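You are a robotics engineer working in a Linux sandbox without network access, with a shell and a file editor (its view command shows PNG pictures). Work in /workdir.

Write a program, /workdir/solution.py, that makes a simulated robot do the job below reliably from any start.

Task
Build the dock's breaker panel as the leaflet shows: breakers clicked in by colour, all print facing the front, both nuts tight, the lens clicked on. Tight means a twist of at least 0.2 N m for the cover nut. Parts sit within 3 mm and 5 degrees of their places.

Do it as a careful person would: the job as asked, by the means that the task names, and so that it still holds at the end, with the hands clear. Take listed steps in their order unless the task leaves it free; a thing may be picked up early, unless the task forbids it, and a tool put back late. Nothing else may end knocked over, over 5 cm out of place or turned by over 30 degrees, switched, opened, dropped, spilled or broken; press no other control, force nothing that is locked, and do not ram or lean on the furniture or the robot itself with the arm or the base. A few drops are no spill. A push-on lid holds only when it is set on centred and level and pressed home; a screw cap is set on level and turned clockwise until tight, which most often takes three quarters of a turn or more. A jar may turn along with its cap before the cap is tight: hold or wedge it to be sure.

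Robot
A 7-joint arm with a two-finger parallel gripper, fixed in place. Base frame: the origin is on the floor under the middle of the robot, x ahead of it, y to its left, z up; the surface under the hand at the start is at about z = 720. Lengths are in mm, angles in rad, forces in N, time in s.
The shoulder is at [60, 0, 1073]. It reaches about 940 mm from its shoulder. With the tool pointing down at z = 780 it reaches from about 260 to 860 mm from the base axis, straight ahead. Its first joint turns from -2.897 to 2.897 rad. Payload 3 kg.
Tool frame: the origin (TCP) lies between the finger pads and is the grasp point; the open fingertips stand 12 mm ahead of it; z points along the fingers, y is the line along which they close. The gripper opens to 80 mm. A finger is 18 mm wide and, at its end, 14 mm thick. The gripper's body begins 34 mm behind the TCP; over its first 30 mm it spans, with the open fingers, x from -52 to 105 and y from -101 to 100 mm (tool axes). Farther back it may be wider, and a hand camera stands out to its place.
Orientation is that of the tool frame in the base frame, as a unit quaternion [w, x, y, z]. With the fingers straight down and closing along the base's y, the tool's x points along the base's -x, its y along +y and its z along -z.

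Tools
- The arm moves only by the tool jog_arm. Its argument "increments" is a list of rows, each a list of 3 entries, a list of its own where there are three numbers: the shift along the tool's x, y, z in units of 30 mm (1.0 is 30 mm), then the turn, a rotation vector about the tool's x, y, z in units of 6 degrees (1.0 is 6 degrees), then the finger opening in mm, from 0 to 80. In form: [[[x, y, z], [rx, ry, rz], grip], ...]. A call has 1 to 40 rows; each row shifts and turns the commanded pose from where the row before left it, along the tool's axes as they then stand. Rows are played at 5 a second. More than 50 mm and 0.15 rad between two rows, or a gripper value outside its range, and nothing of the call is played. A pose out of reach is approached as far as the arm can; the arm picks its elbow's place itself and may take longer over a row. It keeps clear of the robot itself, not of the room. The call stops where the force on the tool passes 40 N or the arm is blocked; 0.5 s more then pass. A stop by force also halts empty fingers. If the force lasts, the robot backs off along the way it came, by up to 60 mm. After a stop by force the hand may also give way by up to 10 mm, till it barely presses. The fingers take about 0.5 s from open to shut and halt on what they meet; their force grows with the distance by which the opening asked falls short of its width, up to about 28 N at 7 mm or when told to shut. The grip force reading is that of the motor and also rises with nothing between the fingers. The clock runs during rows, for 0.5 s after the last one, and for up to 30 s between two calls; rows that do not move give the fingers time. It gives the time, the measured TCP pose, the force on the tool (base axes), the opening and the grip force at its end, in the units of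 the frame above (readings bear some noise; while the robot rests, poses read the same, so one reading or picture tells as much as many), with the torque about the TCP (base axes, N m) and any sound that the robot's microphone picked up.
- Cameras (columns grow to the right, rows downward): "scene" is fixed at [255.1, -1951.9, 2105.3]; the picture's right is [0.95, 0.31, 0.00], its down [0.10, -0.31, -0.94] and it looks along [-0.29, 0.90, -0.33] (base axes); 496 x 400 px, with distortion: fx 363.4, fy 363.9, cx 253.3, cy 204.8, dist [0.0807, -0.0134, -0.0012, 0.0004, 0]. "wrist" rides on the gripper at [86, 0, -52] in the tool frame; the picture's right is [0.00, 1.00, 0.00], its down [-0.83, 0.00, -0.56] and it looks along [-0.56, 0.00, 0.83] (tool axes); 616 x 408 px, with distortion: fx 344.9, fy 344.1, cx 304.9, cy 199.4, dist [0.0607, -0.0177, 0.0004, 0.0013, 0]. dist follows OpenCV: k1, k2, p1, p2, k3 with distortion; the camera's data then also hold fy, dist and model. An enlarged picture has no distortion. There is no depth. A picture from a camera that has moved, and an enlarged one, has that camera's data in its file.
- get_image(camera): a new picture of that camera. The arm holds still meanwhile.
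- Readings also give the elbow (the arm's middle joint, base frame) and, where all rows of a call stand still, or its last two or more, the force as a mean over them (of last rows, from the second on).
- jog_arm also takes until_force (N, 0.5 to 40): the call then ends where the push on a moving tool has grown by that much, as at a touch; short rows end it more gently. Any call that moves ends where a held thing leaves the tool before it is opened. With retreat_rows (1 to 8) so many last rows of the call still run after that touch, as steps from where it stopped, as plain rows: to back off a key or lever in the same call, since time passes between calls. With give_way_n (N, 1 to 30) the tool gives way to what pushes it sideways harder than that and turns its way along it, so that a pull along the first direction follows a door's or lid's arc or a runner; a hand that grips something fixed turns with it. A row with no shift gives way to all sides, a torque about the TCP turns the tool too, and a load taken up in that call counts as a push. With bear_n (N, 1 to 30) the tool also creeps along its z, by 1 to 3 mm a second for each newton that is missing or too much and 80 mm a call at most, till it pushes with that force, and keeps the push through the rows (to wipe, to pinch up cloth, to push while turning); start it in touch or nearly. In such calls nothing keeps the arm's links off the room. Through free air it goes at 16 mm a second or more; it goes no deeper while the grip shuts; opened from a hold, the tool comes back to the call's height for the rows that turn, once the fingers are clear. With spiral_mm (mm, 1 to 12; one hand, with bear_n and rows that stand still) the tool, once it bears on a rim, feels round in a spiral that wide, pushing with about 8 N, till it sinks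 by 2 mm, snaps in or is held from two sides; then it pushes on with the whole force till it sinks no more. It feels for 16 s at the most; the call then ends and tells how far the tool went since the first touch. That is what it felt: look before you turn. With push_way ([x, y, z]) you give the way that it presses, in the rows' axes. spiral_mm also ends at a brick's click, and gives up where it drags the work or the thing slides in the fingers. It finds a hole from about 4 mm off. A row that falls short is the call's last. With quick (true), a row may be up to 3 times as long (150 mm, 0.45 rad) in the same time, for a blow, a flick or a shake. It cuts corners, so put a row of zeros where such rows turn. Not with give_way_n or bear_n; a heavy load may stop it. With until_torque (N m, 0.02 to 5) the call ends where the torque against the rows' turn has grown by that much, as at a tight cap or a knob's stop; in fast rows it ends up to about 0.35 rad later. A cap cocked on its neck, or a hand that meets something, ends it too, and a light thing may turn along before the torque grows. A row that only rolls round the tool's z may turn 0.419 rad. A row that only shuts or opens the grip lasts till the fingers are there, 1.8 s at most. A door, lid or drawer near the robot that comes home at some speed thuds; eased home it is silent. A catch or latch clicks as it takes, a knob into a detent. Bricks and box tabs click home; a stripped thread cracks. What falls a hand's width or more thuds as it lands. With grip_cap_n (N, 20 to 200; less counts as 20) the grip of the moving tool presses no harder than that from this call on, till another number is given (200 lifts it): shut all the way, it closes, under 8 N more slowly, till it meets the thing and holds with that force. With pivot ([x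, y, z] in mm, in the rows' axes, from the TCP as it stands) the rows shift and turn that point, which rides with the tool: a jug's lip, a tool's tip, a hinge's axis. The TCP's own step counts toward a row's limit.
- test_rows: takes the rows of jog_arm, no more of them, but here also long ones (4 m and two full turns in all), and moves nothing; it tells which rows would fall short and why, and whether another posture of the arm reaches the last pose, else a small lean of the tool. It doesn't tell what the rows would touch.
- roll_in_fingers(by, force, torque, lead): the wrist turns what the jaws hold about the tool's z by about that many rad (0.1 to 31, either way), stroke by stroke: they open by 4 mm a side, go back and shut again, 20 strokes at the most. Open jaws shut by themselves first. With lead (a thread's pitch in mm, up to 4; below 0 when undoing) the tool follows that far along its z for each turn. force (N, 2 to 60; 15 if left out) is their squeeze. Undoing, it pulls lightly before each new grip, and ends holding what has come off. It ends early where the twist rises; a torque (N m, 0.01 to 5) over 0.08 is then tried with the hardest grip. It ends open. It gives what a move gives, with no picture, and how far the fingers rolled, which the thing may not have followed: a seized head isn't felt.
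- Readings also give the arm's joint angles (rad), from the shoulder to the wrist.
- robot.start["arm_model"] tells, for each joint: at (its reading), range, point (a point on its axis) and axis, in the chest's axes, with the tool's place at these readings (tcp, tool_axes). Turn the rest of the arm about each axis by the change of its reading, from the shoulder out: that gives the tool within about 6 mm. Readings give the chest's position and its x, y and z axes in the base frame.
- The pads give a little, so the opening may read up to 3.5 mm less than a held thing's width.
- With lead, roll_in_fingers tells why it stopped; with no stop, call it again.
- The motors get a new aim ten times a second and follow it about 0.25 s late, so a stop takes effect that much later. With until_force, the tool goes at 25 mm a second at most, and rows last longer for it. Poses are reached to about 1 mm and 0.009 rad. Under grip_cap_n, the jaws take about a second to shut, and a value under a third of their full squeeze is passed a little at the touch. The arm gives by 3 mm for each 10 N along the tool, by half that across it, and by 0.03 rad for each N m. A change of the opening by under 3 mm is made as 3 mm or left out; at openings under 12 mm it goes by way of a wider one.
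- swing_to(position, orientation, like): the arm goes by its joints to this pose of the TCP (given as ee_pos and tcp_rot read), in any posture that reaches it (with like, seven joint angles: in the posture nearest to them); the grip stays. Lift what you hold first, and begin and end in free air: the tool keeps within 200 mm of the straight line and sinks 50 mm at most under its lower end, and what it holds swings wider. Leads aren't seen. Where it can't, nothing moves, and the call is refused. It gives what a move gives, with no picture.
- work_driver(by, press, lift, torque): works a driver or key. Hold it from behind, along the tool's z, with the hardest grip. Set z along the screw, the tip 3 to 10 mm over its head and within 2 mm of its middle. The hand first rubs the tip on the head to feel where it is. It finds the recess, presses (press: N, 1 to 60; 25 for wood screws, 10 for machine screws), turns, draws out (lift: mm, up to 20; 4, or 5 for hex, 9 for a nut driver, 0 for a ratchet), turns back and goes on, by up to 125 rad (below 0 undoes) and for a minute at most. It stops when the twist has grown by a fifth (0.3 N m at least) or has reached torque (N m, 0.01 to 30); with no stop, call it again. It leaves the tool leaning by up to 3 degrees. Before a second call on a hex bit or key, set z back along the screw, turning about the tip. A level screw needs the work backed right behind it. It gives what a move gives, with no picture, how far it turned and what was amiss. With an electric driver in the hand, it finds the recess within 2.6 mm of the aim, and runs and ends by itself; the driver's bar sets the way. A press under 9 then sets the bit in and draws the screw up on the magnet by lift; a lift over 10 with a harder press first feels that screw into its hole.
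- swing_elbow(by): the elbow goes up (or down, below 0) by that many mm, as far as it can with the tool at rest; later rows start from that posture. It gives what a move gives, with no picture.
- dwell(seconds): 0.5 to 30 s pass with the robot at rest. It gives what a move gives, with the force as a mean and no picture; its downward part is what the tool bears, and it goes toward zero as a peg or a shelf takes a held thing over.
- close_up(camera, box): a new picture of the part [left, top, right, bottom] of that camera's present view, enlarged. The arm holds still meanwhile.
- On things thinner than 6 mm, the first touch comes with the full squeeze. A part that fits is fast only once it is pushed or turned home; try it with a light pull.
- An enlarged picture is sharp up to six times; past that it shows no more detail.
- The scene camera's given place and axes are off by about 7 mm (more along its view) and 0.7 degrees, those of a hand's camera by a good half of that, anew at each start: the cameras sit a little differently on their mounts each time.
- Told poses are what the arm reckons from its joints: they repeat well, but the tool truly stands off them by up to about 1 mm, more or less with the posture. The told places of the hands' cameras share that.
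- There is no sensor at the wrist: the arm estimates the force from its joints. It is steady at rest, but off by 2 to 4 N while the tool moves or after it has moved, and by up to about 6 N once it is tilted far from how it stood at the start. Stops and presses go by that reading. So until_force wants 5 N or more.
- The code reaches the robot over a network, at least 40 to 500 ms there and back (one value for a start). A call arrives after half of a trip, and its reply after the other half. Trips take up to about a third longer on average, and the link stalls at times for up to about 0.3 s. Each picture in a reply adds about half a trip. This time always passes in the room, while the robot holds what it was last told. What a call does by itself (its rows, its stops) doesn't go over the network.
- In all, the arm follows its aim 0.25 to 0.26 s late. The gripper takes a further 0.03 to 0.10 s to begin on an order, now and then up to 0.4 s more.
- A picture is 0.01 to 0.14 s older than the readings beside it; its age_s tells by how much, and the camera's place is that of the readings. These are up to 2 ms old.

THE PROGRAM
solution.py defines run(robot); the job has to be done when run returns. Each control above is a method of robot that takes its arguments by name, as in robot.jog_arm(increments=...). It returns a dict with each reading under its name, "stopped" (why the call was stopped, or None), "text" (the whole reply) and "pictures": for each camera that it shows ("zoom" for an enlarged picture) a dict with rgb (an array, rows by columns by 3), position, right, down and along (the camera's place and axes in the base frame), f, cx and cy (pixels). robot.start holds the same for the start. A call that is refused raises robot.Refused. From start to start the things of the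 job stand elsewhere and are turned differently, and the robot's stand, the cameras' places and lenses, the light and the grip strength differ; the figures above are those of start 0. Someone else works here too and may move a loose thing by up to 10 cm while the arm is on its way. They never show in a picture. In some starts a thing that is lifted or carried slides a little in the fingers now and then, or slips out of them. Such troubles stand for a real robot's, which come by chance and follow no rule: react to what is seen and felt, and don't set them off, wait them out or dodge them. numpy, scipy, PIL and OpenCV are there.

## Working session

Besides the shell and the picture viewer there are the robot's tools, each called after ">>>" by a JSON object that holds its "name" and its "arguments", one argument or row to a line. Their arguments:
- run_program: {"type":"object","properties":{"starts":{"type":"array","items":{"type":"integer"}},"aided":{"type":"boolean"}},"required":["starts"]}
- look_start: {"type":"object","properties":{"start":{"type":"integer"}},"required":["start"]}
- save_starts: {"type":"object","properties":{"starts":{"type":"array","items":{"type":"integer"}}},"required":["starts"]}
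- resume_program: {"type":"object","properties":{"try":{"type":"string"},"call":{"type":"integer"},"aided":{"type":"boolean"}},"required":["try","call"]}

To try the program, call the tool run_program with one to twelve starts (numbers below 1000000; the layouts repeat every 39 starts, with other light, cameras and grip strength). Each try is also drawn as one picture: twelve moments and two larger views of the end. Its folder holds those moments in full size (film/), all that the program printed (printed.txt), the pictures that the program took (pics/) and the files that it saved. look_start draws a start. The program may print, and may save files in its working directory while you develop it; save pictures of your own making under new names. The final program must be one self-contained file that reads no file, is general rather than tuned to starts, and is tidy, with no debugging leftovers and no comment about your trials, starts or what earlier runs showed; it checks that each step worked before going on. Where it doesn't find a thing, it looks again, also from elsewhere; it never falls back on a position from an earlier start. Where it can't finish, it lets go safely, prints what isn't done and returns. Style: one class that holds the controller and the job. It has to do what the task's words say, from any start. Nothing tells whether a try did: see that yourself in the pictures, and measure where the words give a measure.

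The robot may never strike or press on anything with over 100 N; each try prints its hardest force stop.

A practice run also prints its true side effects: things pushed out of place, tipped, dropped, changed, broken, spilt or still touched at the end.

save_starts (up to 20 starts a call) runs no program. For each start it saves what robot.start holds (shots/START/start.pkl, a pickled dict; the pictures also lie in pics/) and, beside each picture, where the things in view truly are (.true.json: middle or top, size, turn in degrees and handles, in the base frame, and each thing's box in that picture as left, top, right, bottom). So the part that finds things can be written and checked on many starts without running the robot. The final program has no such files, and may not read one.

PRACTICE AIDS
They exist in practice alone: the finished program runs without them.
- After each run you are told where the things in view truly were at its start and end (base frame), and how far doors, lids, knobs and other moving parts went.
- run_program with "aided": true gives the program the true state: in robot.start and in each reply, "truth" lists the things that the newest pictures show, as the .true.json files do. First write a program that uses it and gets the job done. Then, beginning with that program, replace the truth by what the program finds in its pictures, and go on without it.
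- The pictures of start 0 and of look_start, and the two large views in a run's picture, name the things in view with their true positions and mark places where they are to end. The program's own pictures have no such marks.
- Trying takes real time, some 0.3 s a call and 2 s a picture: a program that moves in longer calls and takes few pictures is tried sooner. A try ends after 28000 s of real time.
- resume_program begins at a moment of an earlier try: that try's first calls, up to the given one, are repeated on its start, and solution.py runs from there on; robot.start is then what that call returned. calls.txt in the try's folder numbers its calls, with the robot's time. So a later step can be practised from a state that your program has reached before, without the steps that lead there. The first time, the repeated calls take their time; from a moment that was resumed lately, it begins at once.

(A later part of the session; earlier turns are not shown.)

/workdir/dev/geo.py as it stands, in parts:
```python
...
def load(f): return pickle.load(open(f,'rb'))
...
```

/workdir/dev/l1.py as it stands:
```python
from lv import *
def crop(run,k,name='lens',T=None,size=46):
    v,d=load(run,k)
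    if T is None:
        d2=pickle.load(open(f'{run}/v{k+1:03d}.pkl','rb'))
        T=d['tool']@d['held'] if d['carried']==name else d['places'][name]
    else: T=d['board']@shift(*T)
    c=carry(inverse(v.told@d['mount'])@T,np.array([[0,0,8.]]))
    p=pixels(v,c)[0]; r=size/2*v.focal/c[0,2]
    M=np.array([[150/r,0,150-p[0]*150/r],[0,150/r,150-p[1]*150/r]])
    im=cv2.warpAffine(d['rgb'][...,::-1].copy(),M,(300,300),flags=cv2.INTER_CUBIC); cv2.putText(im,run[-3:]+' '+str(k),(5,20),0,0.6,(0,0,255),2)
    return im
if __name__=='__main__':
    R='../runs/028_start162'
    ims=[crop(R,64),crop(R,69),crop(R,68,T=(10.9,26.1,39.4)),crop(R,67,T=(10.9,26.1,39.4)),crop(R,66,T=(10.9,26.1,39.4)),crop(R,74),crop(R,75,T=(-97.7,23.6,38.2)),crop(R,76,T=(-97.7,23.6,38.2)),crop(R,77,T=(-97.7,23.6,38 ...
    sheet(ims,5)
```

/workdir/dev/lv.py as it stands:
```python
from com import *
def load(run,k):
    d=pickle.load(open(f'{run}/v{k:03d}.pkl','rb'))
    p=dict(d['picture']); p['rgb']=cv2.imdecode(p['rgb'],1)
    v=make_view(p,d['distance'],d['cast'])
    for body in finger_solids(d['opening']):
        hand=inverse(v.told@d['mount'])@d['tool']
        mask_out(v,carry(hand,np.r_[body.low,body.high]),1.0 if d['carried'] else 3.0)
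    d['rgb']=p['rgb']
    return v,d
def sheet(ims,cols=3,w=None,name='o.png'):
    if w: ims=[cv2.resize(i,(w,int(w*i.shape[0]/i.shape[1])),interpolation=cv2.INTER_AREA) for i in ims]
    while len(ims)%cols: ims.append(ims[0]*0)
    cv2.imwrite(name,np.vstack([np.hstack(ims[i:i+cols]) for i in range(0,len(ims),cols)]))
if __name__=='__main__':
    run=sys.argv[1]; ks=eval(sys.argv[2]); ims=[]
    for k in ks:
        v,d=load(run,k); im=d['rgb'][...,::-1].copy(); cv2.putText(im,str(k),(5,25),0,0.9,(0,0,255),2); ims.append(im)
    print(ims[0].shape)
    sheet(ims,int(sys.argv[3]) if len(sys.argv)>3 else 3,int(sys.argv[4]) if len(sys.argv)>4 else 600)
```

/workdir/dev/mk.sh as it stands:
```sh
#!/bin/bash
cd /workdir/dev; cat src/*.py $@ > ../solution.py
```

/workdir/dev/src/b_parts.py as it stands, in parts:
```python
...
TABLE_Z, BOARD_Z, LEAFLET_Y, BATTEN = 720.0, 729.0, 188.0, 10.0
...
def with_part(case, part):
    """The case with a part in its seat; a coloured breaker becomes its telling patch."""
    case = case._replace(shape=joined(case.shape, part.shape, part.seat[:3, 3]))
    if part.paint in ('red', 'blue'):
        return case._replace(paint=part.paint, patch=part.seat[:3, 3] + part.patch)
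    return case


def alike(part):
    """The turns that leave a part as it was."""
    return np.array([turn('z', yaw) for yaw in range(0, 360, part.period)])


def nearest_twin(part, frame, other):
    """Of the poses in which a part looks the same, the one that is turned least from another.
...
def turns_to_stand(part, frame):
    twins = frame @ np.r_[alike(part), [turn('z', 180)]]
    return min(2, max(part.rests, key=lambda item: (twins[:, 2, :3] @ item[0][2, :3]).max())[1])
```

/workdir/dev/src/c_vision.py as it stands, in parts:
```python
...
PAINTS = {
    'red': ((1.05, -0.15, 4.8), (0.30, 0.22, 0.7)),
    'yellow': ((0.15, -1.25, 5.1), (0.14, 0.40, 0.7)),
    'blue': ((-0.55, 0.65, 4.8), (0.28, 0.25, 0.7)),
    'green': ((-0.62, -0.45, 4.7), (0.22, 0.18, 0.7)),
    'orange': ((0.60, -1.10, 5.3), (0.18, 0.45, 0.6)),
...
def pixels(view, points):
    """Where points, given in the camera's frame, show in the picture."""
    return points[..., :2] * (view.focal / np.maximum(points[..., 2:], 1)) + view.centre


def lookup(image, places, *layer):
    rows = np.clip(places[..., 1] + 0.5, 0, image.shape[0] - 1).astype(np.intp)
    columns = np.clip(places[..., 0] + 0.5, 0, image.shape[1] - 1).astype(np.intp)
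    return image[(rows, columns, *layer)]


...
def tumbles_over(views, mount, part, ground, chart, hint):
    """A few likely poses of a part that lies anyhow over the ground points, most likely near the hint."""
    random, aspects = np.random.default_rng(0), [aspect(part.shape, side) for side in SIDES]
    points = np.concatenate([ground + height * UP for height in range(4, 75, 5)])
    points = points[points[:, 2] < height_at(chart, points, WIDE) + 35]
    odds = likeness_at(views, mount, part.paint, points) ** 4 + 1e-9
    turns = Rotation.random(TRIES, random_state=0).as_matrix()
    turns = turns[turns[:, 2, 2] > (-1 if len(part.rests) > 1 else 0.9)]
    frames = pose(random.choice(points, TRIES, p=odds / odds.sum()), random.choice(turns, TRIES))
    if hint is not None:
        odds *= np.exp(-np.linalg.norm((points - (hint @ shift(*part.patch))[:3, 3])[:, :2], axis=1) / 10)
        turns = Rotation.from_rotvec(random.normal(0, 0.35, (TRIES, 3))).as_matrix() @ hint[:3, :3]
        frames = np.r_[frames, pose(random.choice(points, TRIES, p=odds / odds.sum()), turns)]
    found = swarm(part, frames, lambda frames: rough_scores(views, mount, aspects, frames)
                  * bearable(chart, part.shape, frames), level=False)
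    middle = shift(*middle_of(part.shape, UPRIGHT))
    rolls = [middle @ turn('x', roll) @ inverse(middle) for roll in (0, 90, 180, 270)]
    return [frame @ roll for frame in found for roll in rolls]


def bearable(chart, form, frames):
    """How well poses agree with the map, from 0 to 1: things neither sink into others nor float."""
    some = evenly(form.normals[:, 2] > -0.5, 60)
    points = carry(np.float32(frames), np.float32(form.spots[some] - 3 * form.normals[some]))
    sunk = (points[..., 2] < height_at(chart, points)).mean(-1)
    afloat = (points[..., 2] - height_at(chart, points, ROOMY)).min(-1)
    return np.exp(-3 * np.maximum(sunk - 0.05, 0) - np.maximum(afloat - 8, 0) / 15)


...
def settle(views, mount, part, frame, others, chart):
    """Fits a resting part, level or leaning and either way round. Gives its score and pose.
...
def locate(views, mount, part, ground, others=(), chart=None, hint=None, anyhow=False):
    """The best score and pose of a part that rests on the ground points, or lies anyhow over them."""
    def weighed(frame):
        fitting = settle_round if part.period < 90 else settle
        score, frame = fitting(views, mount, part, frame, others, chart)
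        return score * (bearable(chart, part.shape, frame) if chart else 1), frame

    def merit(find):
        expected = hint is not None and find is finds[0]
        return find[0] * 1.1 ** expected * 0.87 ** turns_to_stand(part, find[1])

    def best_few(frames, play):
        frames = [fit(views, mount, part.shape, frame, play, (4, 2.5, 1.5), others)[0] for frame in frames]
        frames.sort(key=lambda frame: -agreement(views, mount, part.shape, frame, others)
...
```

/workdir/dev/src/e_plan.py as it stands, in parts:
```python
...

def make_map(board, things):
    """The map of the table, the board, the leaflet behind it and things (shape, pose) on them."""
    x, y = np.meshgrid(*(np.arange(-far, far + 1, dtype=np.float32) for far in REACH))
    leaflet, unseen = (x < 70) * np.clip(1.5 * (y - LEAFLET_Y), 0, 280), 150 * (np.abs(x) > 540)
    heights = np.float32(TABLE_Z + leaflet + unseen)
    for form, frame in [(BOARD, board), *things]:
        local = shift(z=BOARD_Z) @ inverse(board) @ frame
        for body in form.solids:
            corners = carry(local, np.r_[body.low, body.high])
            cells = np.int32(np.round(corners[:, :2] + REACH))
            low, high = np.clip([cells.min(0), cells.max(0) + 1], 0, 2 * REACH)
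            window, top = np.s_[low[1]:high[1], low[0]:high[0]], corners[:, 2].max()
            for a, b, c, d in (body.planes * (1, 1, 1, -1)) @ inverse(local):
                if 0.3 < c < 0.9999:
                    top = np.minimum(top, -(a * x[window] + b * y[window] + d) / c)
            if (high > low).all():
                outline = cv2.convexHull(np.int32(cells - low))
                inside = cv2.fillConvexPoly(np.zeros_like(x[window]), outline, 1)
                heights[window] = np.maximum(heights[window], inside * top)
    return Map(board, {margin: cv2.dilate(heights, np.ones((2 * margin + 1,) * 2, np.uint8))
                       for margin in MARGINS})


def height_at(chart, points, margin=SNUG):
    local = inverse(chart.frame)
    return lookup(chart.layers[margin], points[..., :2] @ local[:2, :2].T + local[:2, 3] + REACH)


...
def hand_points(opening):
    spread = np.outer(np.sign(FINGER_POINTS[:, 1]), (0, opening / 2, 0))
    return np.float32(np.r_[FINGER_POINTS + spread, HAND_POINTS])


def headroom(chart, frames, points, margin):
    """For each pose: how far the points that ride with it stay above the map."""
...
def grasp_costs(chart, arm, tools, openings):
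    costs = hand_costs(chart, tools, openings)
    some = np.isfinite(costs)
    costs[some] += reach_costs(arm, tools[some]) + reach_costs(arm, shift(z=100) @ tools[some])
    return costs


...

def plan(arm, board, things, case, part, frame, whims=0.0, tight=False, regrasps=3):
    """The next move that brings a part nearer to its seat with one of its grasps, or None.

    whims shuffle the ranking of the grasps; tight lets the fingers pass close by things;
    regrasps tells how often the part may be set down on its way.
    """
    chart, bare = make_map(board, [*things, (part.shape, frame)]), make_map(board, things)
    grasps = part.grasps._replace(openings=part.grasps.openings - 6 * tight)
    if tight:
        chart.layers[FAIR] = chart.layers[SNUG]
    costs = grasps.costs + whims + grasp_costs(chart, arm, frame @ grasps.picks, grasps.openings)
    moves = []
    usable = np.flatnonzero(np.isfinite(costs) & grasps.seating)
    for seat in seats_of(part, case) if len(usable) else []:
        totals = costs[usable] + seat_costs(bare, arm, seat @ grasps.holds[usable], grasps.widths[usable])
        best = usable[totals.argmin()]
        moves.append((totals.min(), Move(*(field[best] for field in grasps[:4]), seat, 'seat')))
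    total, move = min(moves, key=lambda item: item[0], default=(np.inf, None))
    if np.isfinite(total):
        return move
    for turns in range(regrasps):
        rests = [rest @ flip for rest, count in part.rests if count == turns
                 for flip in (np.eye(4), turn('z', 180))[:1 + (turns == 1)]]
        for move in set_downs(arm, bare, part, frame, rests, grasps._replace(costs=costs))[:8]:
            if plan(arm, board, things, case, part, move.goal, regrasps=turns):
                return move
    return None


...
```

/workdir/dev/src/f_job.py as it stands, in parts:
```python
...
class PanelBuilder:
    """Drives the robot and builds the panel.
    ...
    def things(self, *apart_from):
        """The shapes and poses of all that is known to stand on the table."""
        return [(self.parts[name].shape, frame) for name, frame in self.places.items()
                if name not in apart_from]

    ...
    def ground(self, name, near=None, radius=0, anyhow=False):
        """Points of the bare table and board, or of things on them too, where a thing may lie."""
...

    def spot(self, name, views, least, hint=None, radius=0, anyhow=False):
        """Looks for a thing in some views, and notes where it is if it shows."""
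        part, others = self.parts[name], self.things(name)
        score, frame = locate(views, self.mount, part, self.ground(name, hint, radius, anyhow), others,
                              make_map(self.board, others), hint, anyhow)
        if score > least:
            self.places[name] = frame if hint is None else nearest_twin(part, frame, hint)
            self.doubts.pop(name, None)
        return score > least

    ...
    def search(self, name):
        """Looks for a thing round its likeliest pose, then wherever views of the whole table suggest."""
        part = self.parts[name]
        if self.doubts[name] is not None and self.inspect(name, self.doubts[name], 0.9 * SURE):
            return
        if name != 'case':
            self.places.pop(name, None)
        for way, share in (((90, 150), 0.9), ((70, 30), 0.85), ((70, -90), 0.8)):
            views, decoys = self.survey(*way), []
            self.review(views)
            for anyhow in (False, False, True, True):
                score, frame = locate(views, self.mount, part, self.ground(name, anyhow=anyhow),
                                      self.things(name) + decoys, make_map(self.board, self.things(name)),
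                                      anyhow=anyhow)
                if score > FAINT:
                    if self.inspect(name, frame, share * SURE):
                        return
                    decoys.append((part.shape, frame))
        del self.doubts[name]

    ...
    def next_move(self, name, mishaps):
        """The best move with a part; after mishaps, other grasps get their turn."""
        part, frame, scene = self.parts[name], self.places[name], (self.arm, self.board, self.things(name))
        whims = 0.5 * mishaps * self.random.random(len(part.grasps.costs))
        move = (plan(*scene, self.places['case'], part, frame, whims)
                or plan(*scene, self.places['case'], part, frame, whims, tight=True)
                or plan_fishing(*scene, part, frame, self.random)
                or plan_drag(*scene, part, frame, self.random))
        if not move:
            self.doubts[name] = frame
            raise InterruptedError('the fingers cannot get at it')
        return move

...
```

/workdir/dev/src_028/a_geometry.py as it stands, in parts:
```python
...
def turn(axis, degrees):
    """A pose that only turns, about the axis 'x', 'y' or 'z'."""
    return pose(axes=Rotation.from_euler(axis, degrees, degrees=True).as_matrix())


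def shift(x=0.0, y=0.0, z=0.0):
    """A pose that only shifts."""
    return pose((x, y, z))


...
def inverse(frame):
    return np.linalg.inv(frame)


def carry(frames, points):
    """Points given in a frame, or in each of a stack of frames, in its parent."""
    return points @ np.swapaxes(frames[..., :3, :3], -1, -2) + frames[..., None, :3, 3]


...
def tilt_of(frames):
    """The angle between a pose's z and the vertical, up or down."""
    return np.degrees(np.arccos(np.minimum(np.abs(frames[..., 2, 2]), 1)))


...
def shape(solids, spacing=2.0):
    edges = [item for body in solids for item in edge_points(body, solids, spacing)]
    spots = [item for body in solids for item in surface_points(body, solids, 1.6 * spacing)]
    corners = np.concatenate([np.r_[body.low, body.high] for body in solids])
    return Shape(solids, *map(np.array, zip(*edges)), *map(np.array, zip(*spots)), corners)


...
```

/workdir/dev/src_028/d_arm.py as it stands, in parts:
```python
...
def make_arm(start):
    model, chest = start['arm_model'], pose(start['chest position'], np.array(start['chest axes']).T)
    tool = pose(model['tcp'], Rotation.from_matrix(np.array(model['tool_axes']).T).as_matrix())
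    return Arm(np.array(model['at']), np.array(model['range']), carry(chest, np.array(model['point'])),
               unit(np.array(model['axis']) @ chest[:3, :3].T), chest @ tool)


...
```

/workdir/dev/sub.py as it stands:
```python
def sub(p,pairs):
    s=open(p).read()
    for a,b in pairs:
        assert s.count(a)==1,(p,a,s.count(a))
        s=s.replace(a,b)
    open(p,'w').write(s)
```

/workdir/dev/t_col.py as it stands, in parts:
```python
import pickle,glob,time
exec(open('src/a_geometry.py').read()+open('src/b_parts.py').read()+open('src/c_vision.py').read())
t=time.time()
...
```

View /workdir/dev/o.png

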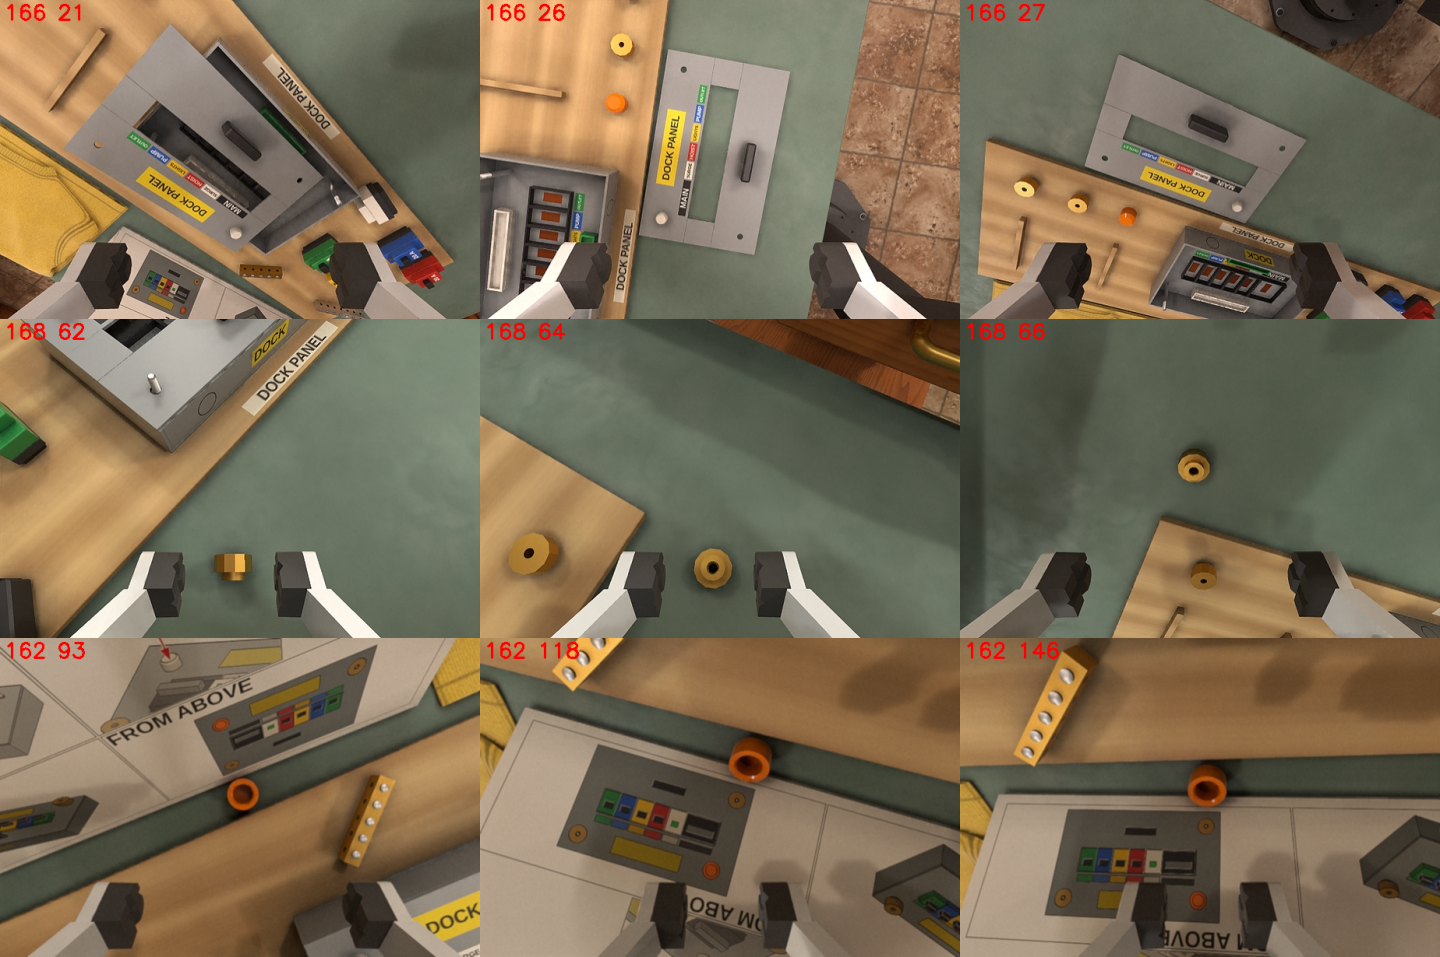

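```bash
cd /workdir/dev; cat > l10.py <<'E'
from l1 import *
st=pickle.load(open('../shots/6/start.pkl','rb')); arm=make_arm(st)
R='../runs/029_start166'; P=K['cover']
v,d=load(R,24); F=d['places']['cover']; th=[(K[n].shape,G) for n,G in d['places'].items() if n!='cover']
ch=make_map(d['board'],th+[(P.shape,F)]); T=F@P.grasps.picks; pts=hand_points(P.grasps.openings[0])
h=headroom(ch,T,pts,FAIR); k=h.argmax(); p=carry(T[k],pts); j=(p[:,2]-height_at(ch,p,FAIR)).argmin(); print(h.max(),pts[j],carry(inverse(F),p[j:j+1]), np.isfinite(grasp_costs(ch,arm,T,P.grasps.openings)).sum())
vs=[load(R,k)[0] for k in (26,27)]; d=load(R,27)[1]
F=d['board']@shift(163,-196.5,-9)@turn('z',-1.3)
s,F=settle(vs,d['mount'],P,F,th,make_map(d['board'],th)); print(s,vec(inverse(d['board'])@F),bearable(make_map(d['board'],th),P.shape,F),d['cast'])
for v in vs:
    for fn in (edge_matches,paint_matches):
        g,w,x=fn(v,d['mount'],P.shape,F,th); print({(list(PAINTS)[i] if fn is paint_matches else int(i)):round(float(np.average(x[g==i],weights=w[g==i])),2) for i in set(g)})
    print(np.median(lookup(v.colours,pixels(v,carry(inverse(v.told@d['mount'])@F,P.shape.spots[P.shape.paints=='grey']))),0))
E
python l10.py
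```

```text
0.16992188 [ 9.   11.31 -6.  ] [[-11.12 -34.69  26.24]] 0
0.7068243992277924 [ 162.97 -196.5    -9.8    -0.36   -0.02   -1.12] 0.16529888822158656 [ 0.08 -0.05  0.  ]
{0: 0.85, 1: 0.74, 2: 0.56}
{'red': 0.85, 'yellow': 0.91, 'blue': 0.62, 'green': 0.92, 'white': 0.91, 'grey': 0.87, 'dark': 0.57}
[ 0.07 -0.06  5.18]
{0: 0.74, 1: 0.74, 2: 0.3}
{'red': 0.8, 'yellow': 0.92, 'blue': 0.8, 'green': 0.93, 'white': 0.92, 'grey': 0.87, 'dark': 0.78}
[ 0.09 -0.06  4.96]
```

```bash
cd /workdir/dev; cat > e1.py <<'E'
from sub import sub
sub('src/c_vision.py',[
("    sunk = (points[..., 2] < height_at(chart, points)).mean(-1)","    sunk = (points[..., 2] + 2 < height_at(chart, points)).mean(-1)"),
("    return [frame @ roll for frame in found for roll in rolls]","    return [frame @ roll for frame in found for roll in rolls] if len(part.rests) > 1 else found"),
("""    \"\"\"The best score and pose of a part that rests on the ground points, or lies anyhow over them.\"\"\"
""","""    \"\"\"The best score and pose of a part that rests on the ground points, or lies anyhow over them.

    A part more likely stands than lies. A single view hardly tells that it has turned over since the hint.
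    \"\"\"
"""),
("settle_round if part.period < 90 else settle","settle_round if part.period < 90 and len(views) > 1 else settle"),
("""        expected = hint is not None and find is finds[0]
        return find[0] * 1.1 ** expected * 0.87 ** turns_to_stand(part, find[1])
""","""        expected, turns = hint is not None and find is finds[0], turns_to_stand(part, find[1])
        if hint is not None and len(views) == 1:
            turns = 4 * (turns != turns_to_stand(part, hint))
        return find[0] * 1.1 ** expected * 0.87 ** turns
"""),
])
sub('src/e_plan.py',[
('''def make_map(board, things):
    """The map of the table, the board, the leaflet behind it and things (shape, pose) on them."""
''','''def make_map(board, things, leaflet_y=LEAFLET_Y):
    """The map of the table, the board, things (shape, pose) on them, and the leaflet behind them all."""
    for form, frame in things:
        corners = carry(inverse(board) @ frame, form.corners)
        leaflet_y = corners[corners[:, 0] < 70, 1].max(initial=leaflet_y)
'''),
("1.5 * (y - LEAFLET_Y)","1.5 * (y - leaflet_y)"),
("whims=0.0, tight=False, regrasps=3","whims=0.0, wider=0, regrasps=3"),
('''    whims shuffle the ranking of the grasps; tight lets the fingers pass close by things;
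    regrasps tells how often the part may be set down on its way.
''','''    whims shuffle the ranking of the grasps; wider adds to their opening, and below 0 lets the fingers
    pass close by things; regrasps tells how often the part may be set down on its way.
'''),
('''openings=part.grasps.openings - 6 * tight)
    if tight:''','''openings=np.minimum(part.grasps.openings + wider, 80))
    if wider < 0:'''),
])
sub('src/f_job.py',[
('''        part, frame, scene = self.parts[name], self.places[name], (self.arm, self.board, self.things(name))
''','''        part, scene = self.parts[name], (self.arm, self.board, self.things(name))
        frame = self.places[name] = min(self.places[name] @ alike(part), key=lambda twin: abs(twin[2, 0]))
'''),
('''whims, tight=True)
''','''whims, wider=-6)
                or plan(*scene, self.places['case'], part, frame, whims, wider=14)
'''),
('''    def spot(self, name, views, least, hint=None, radius=0, anyhow=False):
        """Looks for a thing in some views, and notes where it is if it shows."""
        part, others = self.parts[name], self.things(name)
        score, frame = locate(views, self.mount, part, self.ground(name, hint, radius, anyhow), others,
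                              make_map(self.board, others), hint, anyhow)
        if score > least:
            self.places[name] = frame if hint is None else nearest_twin(part, frame, hint)
''','''    def best_find(self, name, views, hint=None, radius=0, anyhow=False, decoys=()):
        """The best score and pose of a thing in some views, apart from some decoys."""
        others = self.things(name)
        return locate(views, self.mount, self.parts[name], self.ground(name, hint, radius, anyhow),
                      [*others, *decoys], make_map(self.board, others, LEAFLET_Y + 30), hint, anyhow)

    def spot(self, name, views, least, hint=None, radius=0, anyhow=False):
        """Looks for a thing in some views, and notes where it is if it shows."""
        score, frame = self.best_find(name, views, hint, radius, anyhow)
        if score > least:
            self.places[name] = frame if hint is None else nearest_twin(self.parts[name], frame, hint)
'''),
('''        part = self.parts[name]
        if self.doubts[name] is not None and''','''        if self.doubts[name] is not None and'''),
('''                score, frame = locate(views, self.mount, part, self.ground(name, anyhow=anyhow),
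                                      self.things(name) + decoys, make_map(self.board, self.things(name)),
                                      anyhow=anyhow)
''','''                score, frame = self.best_find(name, views, anyhow=anyhow, decoys=decoys)
'''),
("decoys.append((part.shape, frame))","decoys.append((self.parts[name].shape, frame))"),
])
E
python e1.py; cat > l11.py <<'E'
from l1 import *
st=pickle.load(open('../shots/6/start.pkl','rb')); arm=make_arm(st)
def job(run,k,cover=True):
    d=load(run,k)[1]; b=PanelBuilder.__new__(PanelBuilder); b.parts=dict(K); b.board=d['board']; b.mount=d['mount']; b.places=dict(d['places']); b.doubts={}; b.arm=arm; b.random=np.random.default_rng(0)
    if cover: b.parts['case']=with_part(K['case'],K['cover'])
    return b
def show(b,n):
    L=inverse(b.board)@b.places[n]; t0=time.time()
    try: m=b.next_move(n,0); r=(m.kind,m.opening,round(float(tilt_of(b.places[n]@m.pick))),round(float(m.goal[2,2]),1))
    except InterruptedError as e: r=e
    print('   ',L[:3,3],'t%.0f'%np.degrees(np.arccos(L[2,2])),r,'%.0fs'%(time.time()-t0))
if __name__=='__main__':
  for run,n,ks,anyhow in (('166','cover',[24],0),('166','cover',[26,27],0),('166','cover',[26,27,28,29],1),('168','front nut',[38],0),('168','front nut',[42],0),('168','front nut',[50],0),('168','front nut',[54],0),('168','front nut',[62],0),('168','front nut',[64],0),('168','front nut',[67],0),('162','lens',[119,120],0),('162','lens',[119,120,121,122],1)):
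    run='../runs/029_start'+run; b=job(run,ks[-1],n!='cover'); vs=[load(run,k)[0] for k in ks]
    s,F=b.best_find(n,vs,b.places[n],150 if len(ks)>1 else 30,anyhow); print(run[-3:],n,ks,'%.2f'%s); b.places[n]=F; show(b,n)
E
python l11.py
```

```text
166 cover [24] 0.62
    [39.59 19.98 40.14] t12 ('seat', np.float64(36.6), 10, 1.0) 1s
166 cover [26, 27] 0.35
    [ 162.21 -197.12    1.16] t5 ('seat', np.float64(22.6), 9, 1.0) 0s
166 cover [26, 27, 28, 29] 0.69
    [ 162.87 -196.75   -9.95] t0 ('seat', np.float64(22.6), 5, 1.0) 0s
168 front nut [38] 0.61
    [ 15.18 -37.27  51.74] t90 ('rest', np.float64(36.0), 14, 0.0) 5s
168 front nut [42] 0.71
    [-237.21 -182.54    4.05] t91 ('rest', np.float64(36.0), 13, 0.0) 4s
168 front nut [50] 0.63
    [-130.64  -60.21   11.77] t87 ('rest', np.float64(36.0), 4, 0.0) 5s
168 front nut [54] 0.61
    [-161.75 -181.15    3.47] t88 ('rest', np.float64(36.0), 3, 0.0) 4s
168 front nut [62] 0.70
    [-165.49 -178.98    3.49] t90 ('rest', np.float64(36.0), 0, 0.0) 4s
168 front nut [64] 0.54
    [ 400.03 -174.93    7.2 ] t180 ('rest', np.float64(36.0), 55, 0.0) 6s
168 front nut [67] 0.51
    [ 399.86 -174.86    7.13] t180 ('rest', np.float64(36.0), 35, 0.0) 5s
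162 lens [119, 120] 0.60
    [-121.1   190.13    8.27] t180 ('rest', np.float64(34.5), 5, -1.0) 9s
162 lens [119, 120, 121, 122] 0.61
    [-121.33  190.23    8.22] t179 ('rest', np.float64(34.5), 6, -1.0) 5s
```

```bash
cd /workdir/dev; ./mk.sh log.py drop2.py; python -m py_compile ../solution.py && echo ok; awk 'length>110' src/*.py; cp -r src src_030
```

```text
ok
```

>>> {"name": "run_program", "arguments": {
  "starts": [170,171,177,178,185,186]
}}

```text
start 170: the program ran to its end; ended at 873 s after 415 calls; force stops 0; side effects: none; picture: runs/030_start170/film.png
truly, at the start (base frame, mm): neutral bar middle [723.0, 85.0, 737.0], turned -81.0 degrees; ground bar middle [780.0, -43.0, 737.0], turned 79.0 degrees; panel cover middle [675.0, -470.0, 752.0], turned -90.0 degrees; double breaker middle [640.0, 145.0, 753.0], turned -90.0 degrees; surge module middle [568.0, -19.0, 741.0], turned 44.0 degrees; red breaker middle [547.0, 145.0, 753.0], turned -90.0 degrees; yellow breaker middle [640.0, 68.0, 753.0], turned -90.0 degrees; blue breaker middle [556.0, 73.0, 741.0], turned 79.0 degrees; green breaker middle [640.0, 5.0, 753.0], turned -90.0 degrees; cover nut middle [547.0, -540.0, 737.0], turned -90.0 degrees; cover nut middle [547.0, -470.0, 737.0], turned -90.0 degrees; lamp lens middle [565.0, -392.0, 737.0], turned 147.0 degrees; dock panel case middle [615.0, -190.0, 756.0], turned -90.0 degrees; dock panel parts board middle [645.0, -200.0, 729.0], turned -90.0 degrees; dock panel leaflet middle [907.0, 4.0, 853.0], turned -90.0 degrees
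truly, at the end (base frame, mm): neutral bar middle [723.0, 85.0, 737.0], turned -81.0 degrees; ground bar middle [780.0, -43.0, 737.0], turned 78.0 degrees; panel cover middle [616.0, -190.0, 778.0], turned -90.0 degrees; double breaker middle [640.0, 145.0, 753.0], turned -90.0 degrees; surge module middle [568.0, -19.0, 741.0], turned 48.0 degrees; red breaker middle [547.0, 145.0, 753.0], turned -90.0 degrees; yellow breaker middle [640.0, 68.0, 753.0], turned -90.0 degrees; blue breaker middle [556.0, 73.0, 741.0], turned 82.0 degrees; green breaker middle [640.0, 5.0, 753.0], turned -90.0 degrees; cover nut middle [559.0, -87.0, 782.0], turned -133.0 degrees; cover nut middle [671.0, -293.0, 782.0], turned -75.0 degrees; lamp lens middle [668.0, -95.0, 777.0], turned -9.0 degrees; dock panel case middle [615.0, -190.0, 756.0], turned -90.0 degrees; dock panel parts board middle [645.0, -200.0, 729.0], turned -90.0 degrees; dock panel leaflet middle [907.0, 4.0, 853.0], turned -90.0 degrees; yellow t-shirt middle [928.0, -410.0, 726.0], its own corners (two of the hem, then the upper outer ends) [[804.0, -244.0, 722.0], [804.0, -576.0, 722.0], [907.0, -479.0, 725.0], [912.0, -341.0, 725.0]], the middle of its top edge [828.0, -410.0, 726.0], 52% lying open
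Beginning anew with the cover: it slipped out of the fingers.
Beginning anew with the front nut: it slipped out of the fingers.
Beginning anew with the front nut: it slipped out of the fingers.
Beginning anew with the back nut: it slipped out of the fingers.
Beginning anew with the back nut: it slipped out of the fingers.
Beginning anew with the lens: it slipped out of the fingers.
Beginning anew with the lens: it slipped out of the fingers.
Beginning anew with the lens: it slipped out of the fingers.
The panel is built.

start 171: the program ran to its end; ended at 737 s after 317 calls; force stops 0; side effects: none; picture: runs/030_start171/film.png
truly, at the start (base frame, mm): neutral bar middle [503.0, 668.0, 737.0], turned 148.0 degrees; ground bar middle [638.0, 588.0, 737.0], turned 91.0 degrees; panel cover middle [880.0, 216.0, 752.0], turned -45.0 degrees; double breaker middle [410.0, 610.0, 753.0], turned -115.0 degrees; surge module middle [420.0, 419.0, 739.0], turned -135.0 degrees; red breaker middle [355.0, 560.0, 753.0], turned -45.0 degrees; yellow breaker middle [492.0, 563.0, 741.0], turned -64.0 degrees; blue breaker middle [430.0, 508.0, 741.0], turned 73.0 degrees; green breaker middle [520.0, 527.0, 753.0], turned -45.0 degrees; lamp lens middle [740.0, 175.0, 737.0], turned -45.0 degrees
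truly, at the end (base frame, mm): neutral bar middle [503.0, 668.0, 737.0], turned 148.0 degrees; ground bar middle [638.0, 588.0, 737.0], turned 91.0 degrees; panel cover middle [640.0, 372.0, 778.0], turned -45.0 degrees; double breaker middle [410.0, 610.0, 753.0], turned -115.0 degrees; surge module middle [420.0, 419.0, 739.0], turned -135.0 degrees; red breaker middle [355.0, 560.0, 753.0], turned -45.0 degrees; yellow breaker middle [492.0, 563.0, 741.0], turned -67.0 degrees; blue breaker middle [430.0, 508.0, 741.0], turned 79.0 degrees; green breaker middle [520.0, 527.0, 753.0], turned -45.0 degrees; cover nut middle [528.0, 404.0, 782.0], turned 32.0 degrees; lamp lens middle [610.0, 476.0, 777.0], turned 147.0 degrees; dock panel case middle [640.0, 371.0, 756.0], turned -45.0 degrees; dock panel parts board middle [668.0, 385.0, 729.0], turned -45.0 degrees; dock panel leaflet middle [721.0, 713.0, 853.0], turned -44.0 degrees; yellow t-shirt middle [1017.0, 437.0, 726.0], its own corners (two of the hem, then the upper outer ends) [[812.0, 467.0, 722.0], [1047.0, 232.0, 722.0], [1050.0, 374.0, 725.0], [957.0, 474.0, 725.0]], the middle of its top edge [946.0, 366.0, 726.0], 52% lying open
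truly, parts that move: moth block drawer slides from 0 (shut) to 270 (open) mm: 0 at the start, 0 to 0 on the way, 0 at the end
Beginning anew with the cover: it slipped out of the fingers.
Beginning anew with the front nut: it slipped out of the fingers.
Beginning anew with the front nut: it slipped out of the fingers.
Beginning anew with the back nut: it slipped out of the fingers.
Beginning anew with the lens: it slipped out of the fingers.
Beginning anew with the lens: it slipped out of the fingers.
Beginning anew with the lens: it slipped out of the fingers.
The panel is built.

start 177: the program ran to its end; ended at 1301 s after 481 calls; force stops 0; side effects: none; picture: runs/030_start177/film.png
truly, at the start (base frame, mm): neutral bar middle [299.0, 764.0, 737.0], turned -26.0 degrees; ground bar middle [472.0, 643.0, 737.0], turned -46.0 degrees; panel cover middle [739.0, 286.0, 752.0], turned -45.0 degrees; double breaker middle [267.0, 686.0, 753.0], turned -82.0 degrees; surge module middle [319.0, 490.0, 741.0], turned -78.0 degrees; red breaker middle [214.0, 631.0, 753.0], turned -45.0 degrees; yellow breaker middle [334.0, 654.0, 741.0], turned -36.0 degrees; blue breaker middle [263.0, 581.0, 753.0], turned -45.0 degrees; green breaker middle [378.0, 597.0, 753.0], turned -45.0 degrees; cover nut middle [698.0, 146.0, 737.0], turned -45.0 degrees; cover nut middle [648.0, 196.0, 737.0], turned -45.0 degrees; lamp lens middle [606.0, 262.0, 737.0], turned -154.0 degrees; dock panel case middle [499.0, 442.0, 756.0], turned -45.0 degrees; dock panel parts board middle [527.0, 456.0, 729.0], turned -45.0 degrees
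truly, at the end (base frame, mm): neutral bar middle [299.0, 764.0, 737.0], turned -26.0 degrees; ground bar middle [473.0, 643.0, 737.0], turned -46.0 degrees; panel cover middle [498.0, 440.0, 778.0], turned -46.0 degrees; double breaker middle [267.0, 686.0, 753.0], turned -82.0 degrees; surge module middle [319.0, 491.0, 741.0], turned -81.0 degrees; red breaker middle [214.0, 631.0, 753.0], turned -45.0 degrees; yellow breaker middle [334.0, 654.0, 741.0], turned -39.0 degrees; blue breaker middle [263.0, 581.0, 753.0], turned -45.0 degrees; green breaker middle [378.0, 597.0, 753.0], turned -45.0 degrees; cover nut middle [386.0, 475.0, 782.0], turned 119.0 degrees; lamp lens middle [469.0, 545.0, 777.0], turned -103.0 degrees; dock panel case middle [498.0, 441.0, 756.0], turned -46.0 degrees; dock panel parts board middle [527.0, 456.0, 729.0], turned -45.0 degrees; dock panel leaflet middle [585.0, 768.0, 853.0], turned -47.0 degrees; yellow t-shirt middle [876.0, 508.0, 726.0], its own corners (two of the hem, then the upper outer ends) [[670.0, 538.0, 722.0], [906.0, 302.0, 722.0], [909.0, 444.0, 725.0], [815.0, 545.0, 725.0]], the middle of its top edge [805.0, 437.0, 726.0], 52% lying open
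truly, parts that move: moth block drawer slides from 0 (shut) to 270 (open) mm: 0 at the start, 0 to 0 on the way, 0 at the end; soap bar drawer slides from 0 (shut) to 270 (open) mm: 0 at the start, 0 to 0 on the way, 0 at the end
Beginning anew with the cover: it slipped out of the fingers.
Beginning anew with the front nut: it slipped out of the fingers.
Beginning anew with the front nut: it slipped out of the fingers.
Beginning anew with the back nut: it slipped out of the fingers.
Beginning anew with the back nut: it slipped out of the fingers.
Beginning anew with the lens: it slipped out of the fingers.
Beginning anew with the lens: things have been moved.
Beginning anew with the lens: it slipped out of the fingers.
Beginning anew with the lens: it slipped out of the fingers.
The panel is built.

start 178: the program ran to its end; ended at 973 s after 472 calls; force stops 0; side effects: none; picture: runs/030_start178/film.png
truly, at the start (base frame, mm): neutral bar middle [349.0, 749.0, 737.0], turned -18.0 degrees; ground bar middle [537.0, 600.0, 737.0], turned -52.0 degrees; panel cover middle [739.0, 286.0, 752.0], turned -45.0 degrees; double breaker middle [294.0, 687.0, 753.0], turned 20.0 degrees; surge module middle [281.0, 487.0, 739.0], turned -135.0 degrees; red breaker middle [214.0, 631.0, 753.0], turned -45.0 degrees; yellow breaker middle [334.0, 642.0, 753.0], turned -45.0 degrees; blue breaker middle [263.0, 581.0, 753.0], turned -45.0 degrees; green breaker middle [378.0, 598.0, 753.0], turned -45.0 degrees; cover nut middle [698.0, 146.0, 737.0], turned -45.0 degrees; cover nut middle [648.0, 196.0, 737.0], turned -45.0 degrees; lamp lens middle [599.0, 245.0, 737.0], turned -45.0 degrees
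truly, at the end (base frame, mm): neutral bar middle [349.0, 749.0, 737.0], turned -18.0 degrees; ground bar middle [537.0, 600.0, 737.0], turned -52.0 degrees; panel cover middle [498.0, 443.0, 778.0], turned -45.0 degrees; double breaker middle [294.0, 687.0, 753.0], turned 20.0 degrees; surge module middle [281.0, 487.0, 739.0], turned -135.0 degrees; red breaker middle [214.0, 631.0, 753.0], turned -45.0 degrees; yellow breaker middle [334.0, 642.0, 753.0], turned -45.0 degrees; blue breaker middle [263.0, 581.0, 753.0], turned -45.0 degrees; green breaker middle [378.0, 598.0, 753.0], turned -45.0 degrees; cover nut middle [386.0, 476.0, 782.0], turned -2.0 degrees; lamp lens middle [469.0, 547.0, 777.0], turned -120.0 degrees; dock panel case middle [499.0, 442.0, 756.0], turned -45.0 degrees; dock panel parts board middle [527.0, 456.0, 729.0], turned -45.0 degrees; dock panel leaflet middle [568.0, 796.0, 853.0], turned -45.0 degrees; yellow t-shirt middle [876.0, 508.0, 726.0], its own corners (two of the hem, then the upper outer ends) [[670.0, 538.0, 722.0], [906.0, 303.0, 722.0], [909.0, 444.0, 725.0], [815.0, 545.0, 725.0]], the middle of its top edge [805.0, 437.0, 726.0], 52% lying open
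truly, parts that move: soap bar drawer slides from 0 (shut) to 270 (open) mm: 0 at the start, 0 to 0 on the way, 0 at the end; moth block drawer slides from 0 (shut) to 270 (open) mm: 0 at the start, 0 to 0 on the way, 0 at the end
Beginning anew with the cover: it slipped out of the fingers.
Beginning anew with the front nut: it slipped out of the fingers.
Beginning anew with the front nut: it slipped out of the fingers.
Beginning anew with the back nut: it slipped out of the fingers.
Beginning anew with the back nut: it slipped out of the fingers.
Beginning anew with the back nut: things have been moved.
Beginning anew with the back nut: it slipped out of the fingers.
Beginning anew with the back nut: the fingers missed it.
Beginning anew with the back nut: the fingers missed it.
Beginning anew with the back nut: the fingers missed it.
Beginning anew with the lens: the fingers missed it.
Beginning anew with the lens: it slipped out of the fingers.
Beginning anew with the lens: it slipped out of the fingers.
Beginning anew with the lens: it slipped out of the fingers.
The panel is built.

start 185: the program ran to its end; ended at 653 s after 292 calls; force stops 0; side effects: none; picture: runs/030_start185/film.png
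truly, at the start (base frame, mm): neutral bar middle [390.0, 797.0, 737.0], turned -176.0 degrees; ground bar middle [583.0, 602.0, 737.0], turned 169.0 degrees; panel cover middle [774.0, 322.0, 752.0], turned -45.0 degrees; double breaker middle [315.0, 732.0, 753.0], turned -45.0 degrees; surge module middle [363.0, 572.0, 741.0], turned -40.0 degrees; red breaker middle [244.0, 678.0, 741.0], turned -121.0 degrees; yellow breaker middle [369.0, 677.0, 753.0], turned -45.0 degrees; blue breaker middle [320.0, 623.0, 741.0], turned -156.0 degrees; green breaker middle [414.0, 633.0, 753.0], turned -45.0 degrees; cover nut middle [733.0, 182.0, 737.0], turned -45.0 degrees; cover nut middle [684.0, 231.0, 737.0], turned -45.0 degrees; lamp lens middle [634.0, 281.0, 737.0], turned -45.0 degrees; dock panel case middle [534.0, 477.0, 756.0], turned -45.0 degrees; dock panel parts board middle [562.0, 491.0, 729.0], turned -45.0 degrees
truly, at the end (base frame, mm): neutral bar middle [390.0, 797.0, 737.0], turned -176.0 degrees; ground bar middle [583.0, 603.0, 737.0], turned 169.0 degrees; panel cover middle [535.0, 478.0, 778.0], turned -45.0 degrees; double breaker middle [315.0, 732.0, 753.0], turned -45.0 degrees; surge module middle [364.0, 572.0, 741.0], turned -41.0 degrees; red breaker middle [244.0, 678.0, 741.0], turned -124.0 degrees; yellow breaker middle [369.0, 678.0, 753.0], turned -45.0 degrees; blue breaker middle [320.0, 623.0, 741.0], turned -158.0 degrees; green breaker middle [414.0, 633.0, 753.0], turned -45.0 degrees; lamp lens middle [505.0, 582.0, 777.0], turned -107.0 degrees; dock panel case middle [534.0, 478.0, 756.0], turned -45.0 degrees; dock panel parts board middle [562.0, 491.0, 729.0], turned -45.0 degrees; dock panel leaflet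 middle [618.0, 804.0, 853.0], turned -44.0 degrees; yellow t-shirt middle [911.0, 543.0, 726.0], its own corners (two of the hem, then the upper outer ends) [[706.0, 573.0, 722.0], [941.0, 338.0, 722.0], [944.0, 480.0, 725.0], [851.0, 580.0, 725.0]], the middle of its top edge [840.0, 472.0, 726.0], 52% lying open
truly, parts that move: soap bar drawer slides from 0 (shut) to 270 (open) mm: 0 at the start, 0 to 0 on the way, 0 at the end; moth block drawer slides from 0 (shut) to 270 (open) mm: 0 at the start, 0 to 0 on the way, 0 at the end
Beginning anew with the cover: it slipped out of the fingers.
Beginning anew with the front nut: the fingers missed it.
Beginning anew with the front nut: it slipped out of the fingers.
Beginning anew with the front nut: it slipped out of the fingers.
Beginning anew with the back nut: it slipped out of the fingers.
Beginning anew with the lens: it slipped out of the fingers.
Beginning anew with the lens: it slipped out of the fingers.
Beginning anew with the lens: it slipped out of the fingers.
The panel is built.

start 186: the program ran to its end; ended at 687 s after 342 calls; force stops 0; side effects: none; picture: runs/030_start186/film.png
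truly, at the start (base frame, mm): neutral bar middle [488.0, 683.0, 737.0], turned -45.0 degrees; ground bar middle [697.0, 511.0, 737.0], turned 175.0 degrees; panel cover middle [880.0, 216.0, 752.0], turned -45.0 degrees; double breaker middle [421.0, 626.0, 753.0], turned -45.0 degrees; surge module middle [454.0, 461.0, 750.0], turned -45.0 degrees; red breaker middle [355.0, 560.0, 753.0], turned -45.0 degrees; yellow breaker middle [475.0, 571.0, 753.0], turned -45.0 degrees; blue breaker middle [425.0, 508.0, 741.0], turned 43.0 degrees; green breaker middle [531.0, 542.0, 741.0], turned -166.0 degrees; cover nut middle [839.0, 76.0, 737.0], turned -45.0 degrees; cover nut middle [790.0, 125.0, 737.0], turned -45.0 degrees; lamp lens middle [728.0, 185.0, 737.0], turned 71.0 degrees; dock panel case middle [640.0, 371.0, 756.0], turned -45.0 degrees
truly, at the end (base frame, mm): neutral bar middle [488.0, 683.0, 737.0], turned -45.0 degrees; ground bar middle [697.0, 511.0, 737.0], turned 175.0 degrees; panel cover middle [640.0, 372.0, 778.0], turned -45.0 degrees; double breaker middle [421.0, 626.0, 753.0], turned -45.0 degrees; surge module middle [454.0, 461.0, 750.0], turned -45.0 degrees; red breaker middle [355.0, 560.0, 753.0], turned -45.0 degrees; yellow breaker middle [475.0, 571.0, 753.0], turned -45.0 degrees; blue breaker middle [425.0, 508.0, 741.0], turned 49.0 degrees; green breaker middle [531.0, 542.0, 741.0], turned -167.0 degrees; cover nut middle [528.0, 405.0, 782.0], turned -121.0 degrees; lamp lens middle [610.0, 476.0, 777.0], turned -140.0 degrees; dock panel case middle [640.0, 371.0, 756.0], turned -45.0 degrees; dock panel parts board middle [668.0, 385.0, 729.0], turned -45.0 degrees; dock panel leaflet middle [708.0, 723.0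, 853.0], turned -43.0 degrees; yellow t-shirt middle [1017.0, 437.0, 726.0], its own corners (two of the hem, then the upper outer ends) [[812.0, 467.0, 722.0], [1047.0, 232.0, 722.0], [1050.0, 374.0, 725.0], [957.0, 474.0, 725.0]], the middle of its top edge [946.0, 366.0, 726.0], 52% lying open
truly, parts that move: soap bar drawer slides from 0 (shut) to 270 (open) mm: 0 at the start, 0 to 0 on the way, 0 at the end; moth block drawer slides from 0 (shut) to 270 (open) mm: 0 at the start, 0 to 0 on the way, 0 at the end
Beginning anew with the cover: it slipped out of the fingers.
Beginning anew with the front nut: it slipped out of the fingers.
Beginning anew with the front nut: it slipped out of the fingers.
Beginning anew with the back nut: it slipped out of the fingers.
Beginning anew with the back nut: it slipped out of the fingers.
Beginning anew with the lens: it slipped out of the fingers.
Beginning anew with the lens: it slipped out of the fingers.
Beginning anew with the lens: it slipped out of the fingers.
The panel is built.
```

```bash
cd /workdir/dev; for s in 178 185; do grep -B3 -A4 "missed it" ../runs/030_start$s/log.txt | grep -E "pick|locate|! " | sed -E 's/ (t|cpu|MB)=[0-9]+//g; s/^ +//' | cut -c1-130; echo; done; grep -c "missed it" ../runs/02[4-7]*/log.txt | grep -v ":0"
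```

```text
pick back nut Move(w25 o36 seat=rest goal(400.0 -175.0 7.1 y90.0 t180.0))
v65 locate back nut 0.42 (371.2 -127.1 7.0 y167.1 t165.1) moved 0.3 5
!!! pick the fingers missed it
v67 locate back nut 0.43 (370.5 -126.4 6.9 y69.2 t179.9) moved 1.0 17
v69 locate back nut ANYHOW 0.39 (368.8 -127.8 7.7 y168.5 t167.1) moved 2.6 7
pick back nut Move(w25 o36 seat=rest goal(400.0 -175.0 7.1 y-150.0 t180.0))
v77 locate back nut 0.53 (370.2 -126.4 7.9 y73.1 t179.8) moved 0.7 4
!!! pick the fingers missed it
v79 locate back nut 0.46 (370.8 -126.3 7.5 y66.5 t179.8) moved 0.8 7
pick back nut Move(w25 o36 seat=rest goal(400.0 -175.0 7.1 y-0.0 t180.0))
v80 locate back nut 0.54 (370.8 -126.0 7.6 y130.4 t179.9) moved 0.4 4
!!! pick the fingers missed it
v82 locate back nut 0.49 (371.1 -126.5 -8.7 y-82.3 t0.1) moved 16.3 180
pick lens Move(w24 o34 seat=seat goal(-94.6 52.9 39.8 y-0.3 t0.0))
v89 locate lens 0.65 (210.5 -68.0 1.0 y-43.7 t0.0) moved 0.3 9
!!! pick the fingers missed it
v91 locate lens 0.62 (281.7 -51.0 1.0 y4.6 t0.1) moved 73.2 12

pick front nut Move(w25 o36 seat=seat goal(-102.8 -56.1 38.7 y-0.0 t0.0))
v29 locate front nut 0.65 (280.0 -68.3 0.4 y135.6 t0.1) moved 0.3 2
!!! pick the fingers missed it
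v31 locate front nut 0.58 (307.0 19.3 -0.5 y103.5 t0.2) moved 91.7 2

../runs/026_start153/log.txt:1
```

```bash
cd /workdir/dev; cat > l12.py <<'E'
from l1 import *
R='../runs/030_start178'; T=(371,-126.4,-9)
sheet([crop(R,k,T=T,size=70) for k in (65,66,67,77,78,79,80,81,82,83)],5,240)
E
python l12.py; sed -n '/v80 locate back/,/install lens/p' ../runs/030_start178/log.txt | grep -E "pick|locate|held|off seat" | sed -E 's/ (t|cpu|MB)=[0-9]+//g; s/^ +//' | cut -c1-110 | head -12
```

```text
v80 locate back nut 0.54 (370.8 -126.0 7.6 y130.4 t179.9) moved 0.4 4
!!! pick the fingers missed it
v82 locate back nut 0.49 (371.1 -126.5 -8.7 y-82.3 t0.1) moved 16.3 180
pick back nut Move(w25 o36 seat=seat goal(102.4 56.3 39.6 y89.9 t0.0))
v83 locate back nut 0.46 (370.5 -124.1 -8.0 y9.6 t12.0) moved 2.6 12
v84 held 0.49 [-3.25  0.04  5.51 -0.01 11.36 -0.  ]
v85 held 0.46 [-0.02 -0.04  0.91 -0.01 -0.   -0.  ]
v86 held 0.47 [ 0.19  0.24 -0.61 -0.01 -0.   -0.  ]
off seat [-0.56  0.6   0.28  0.42 -0.09  2.74] lift 0.4 0.48
off seat [-0.6   0.57 -6.07  0.39 -0.07  1.52] lift -6.0 0.49
```

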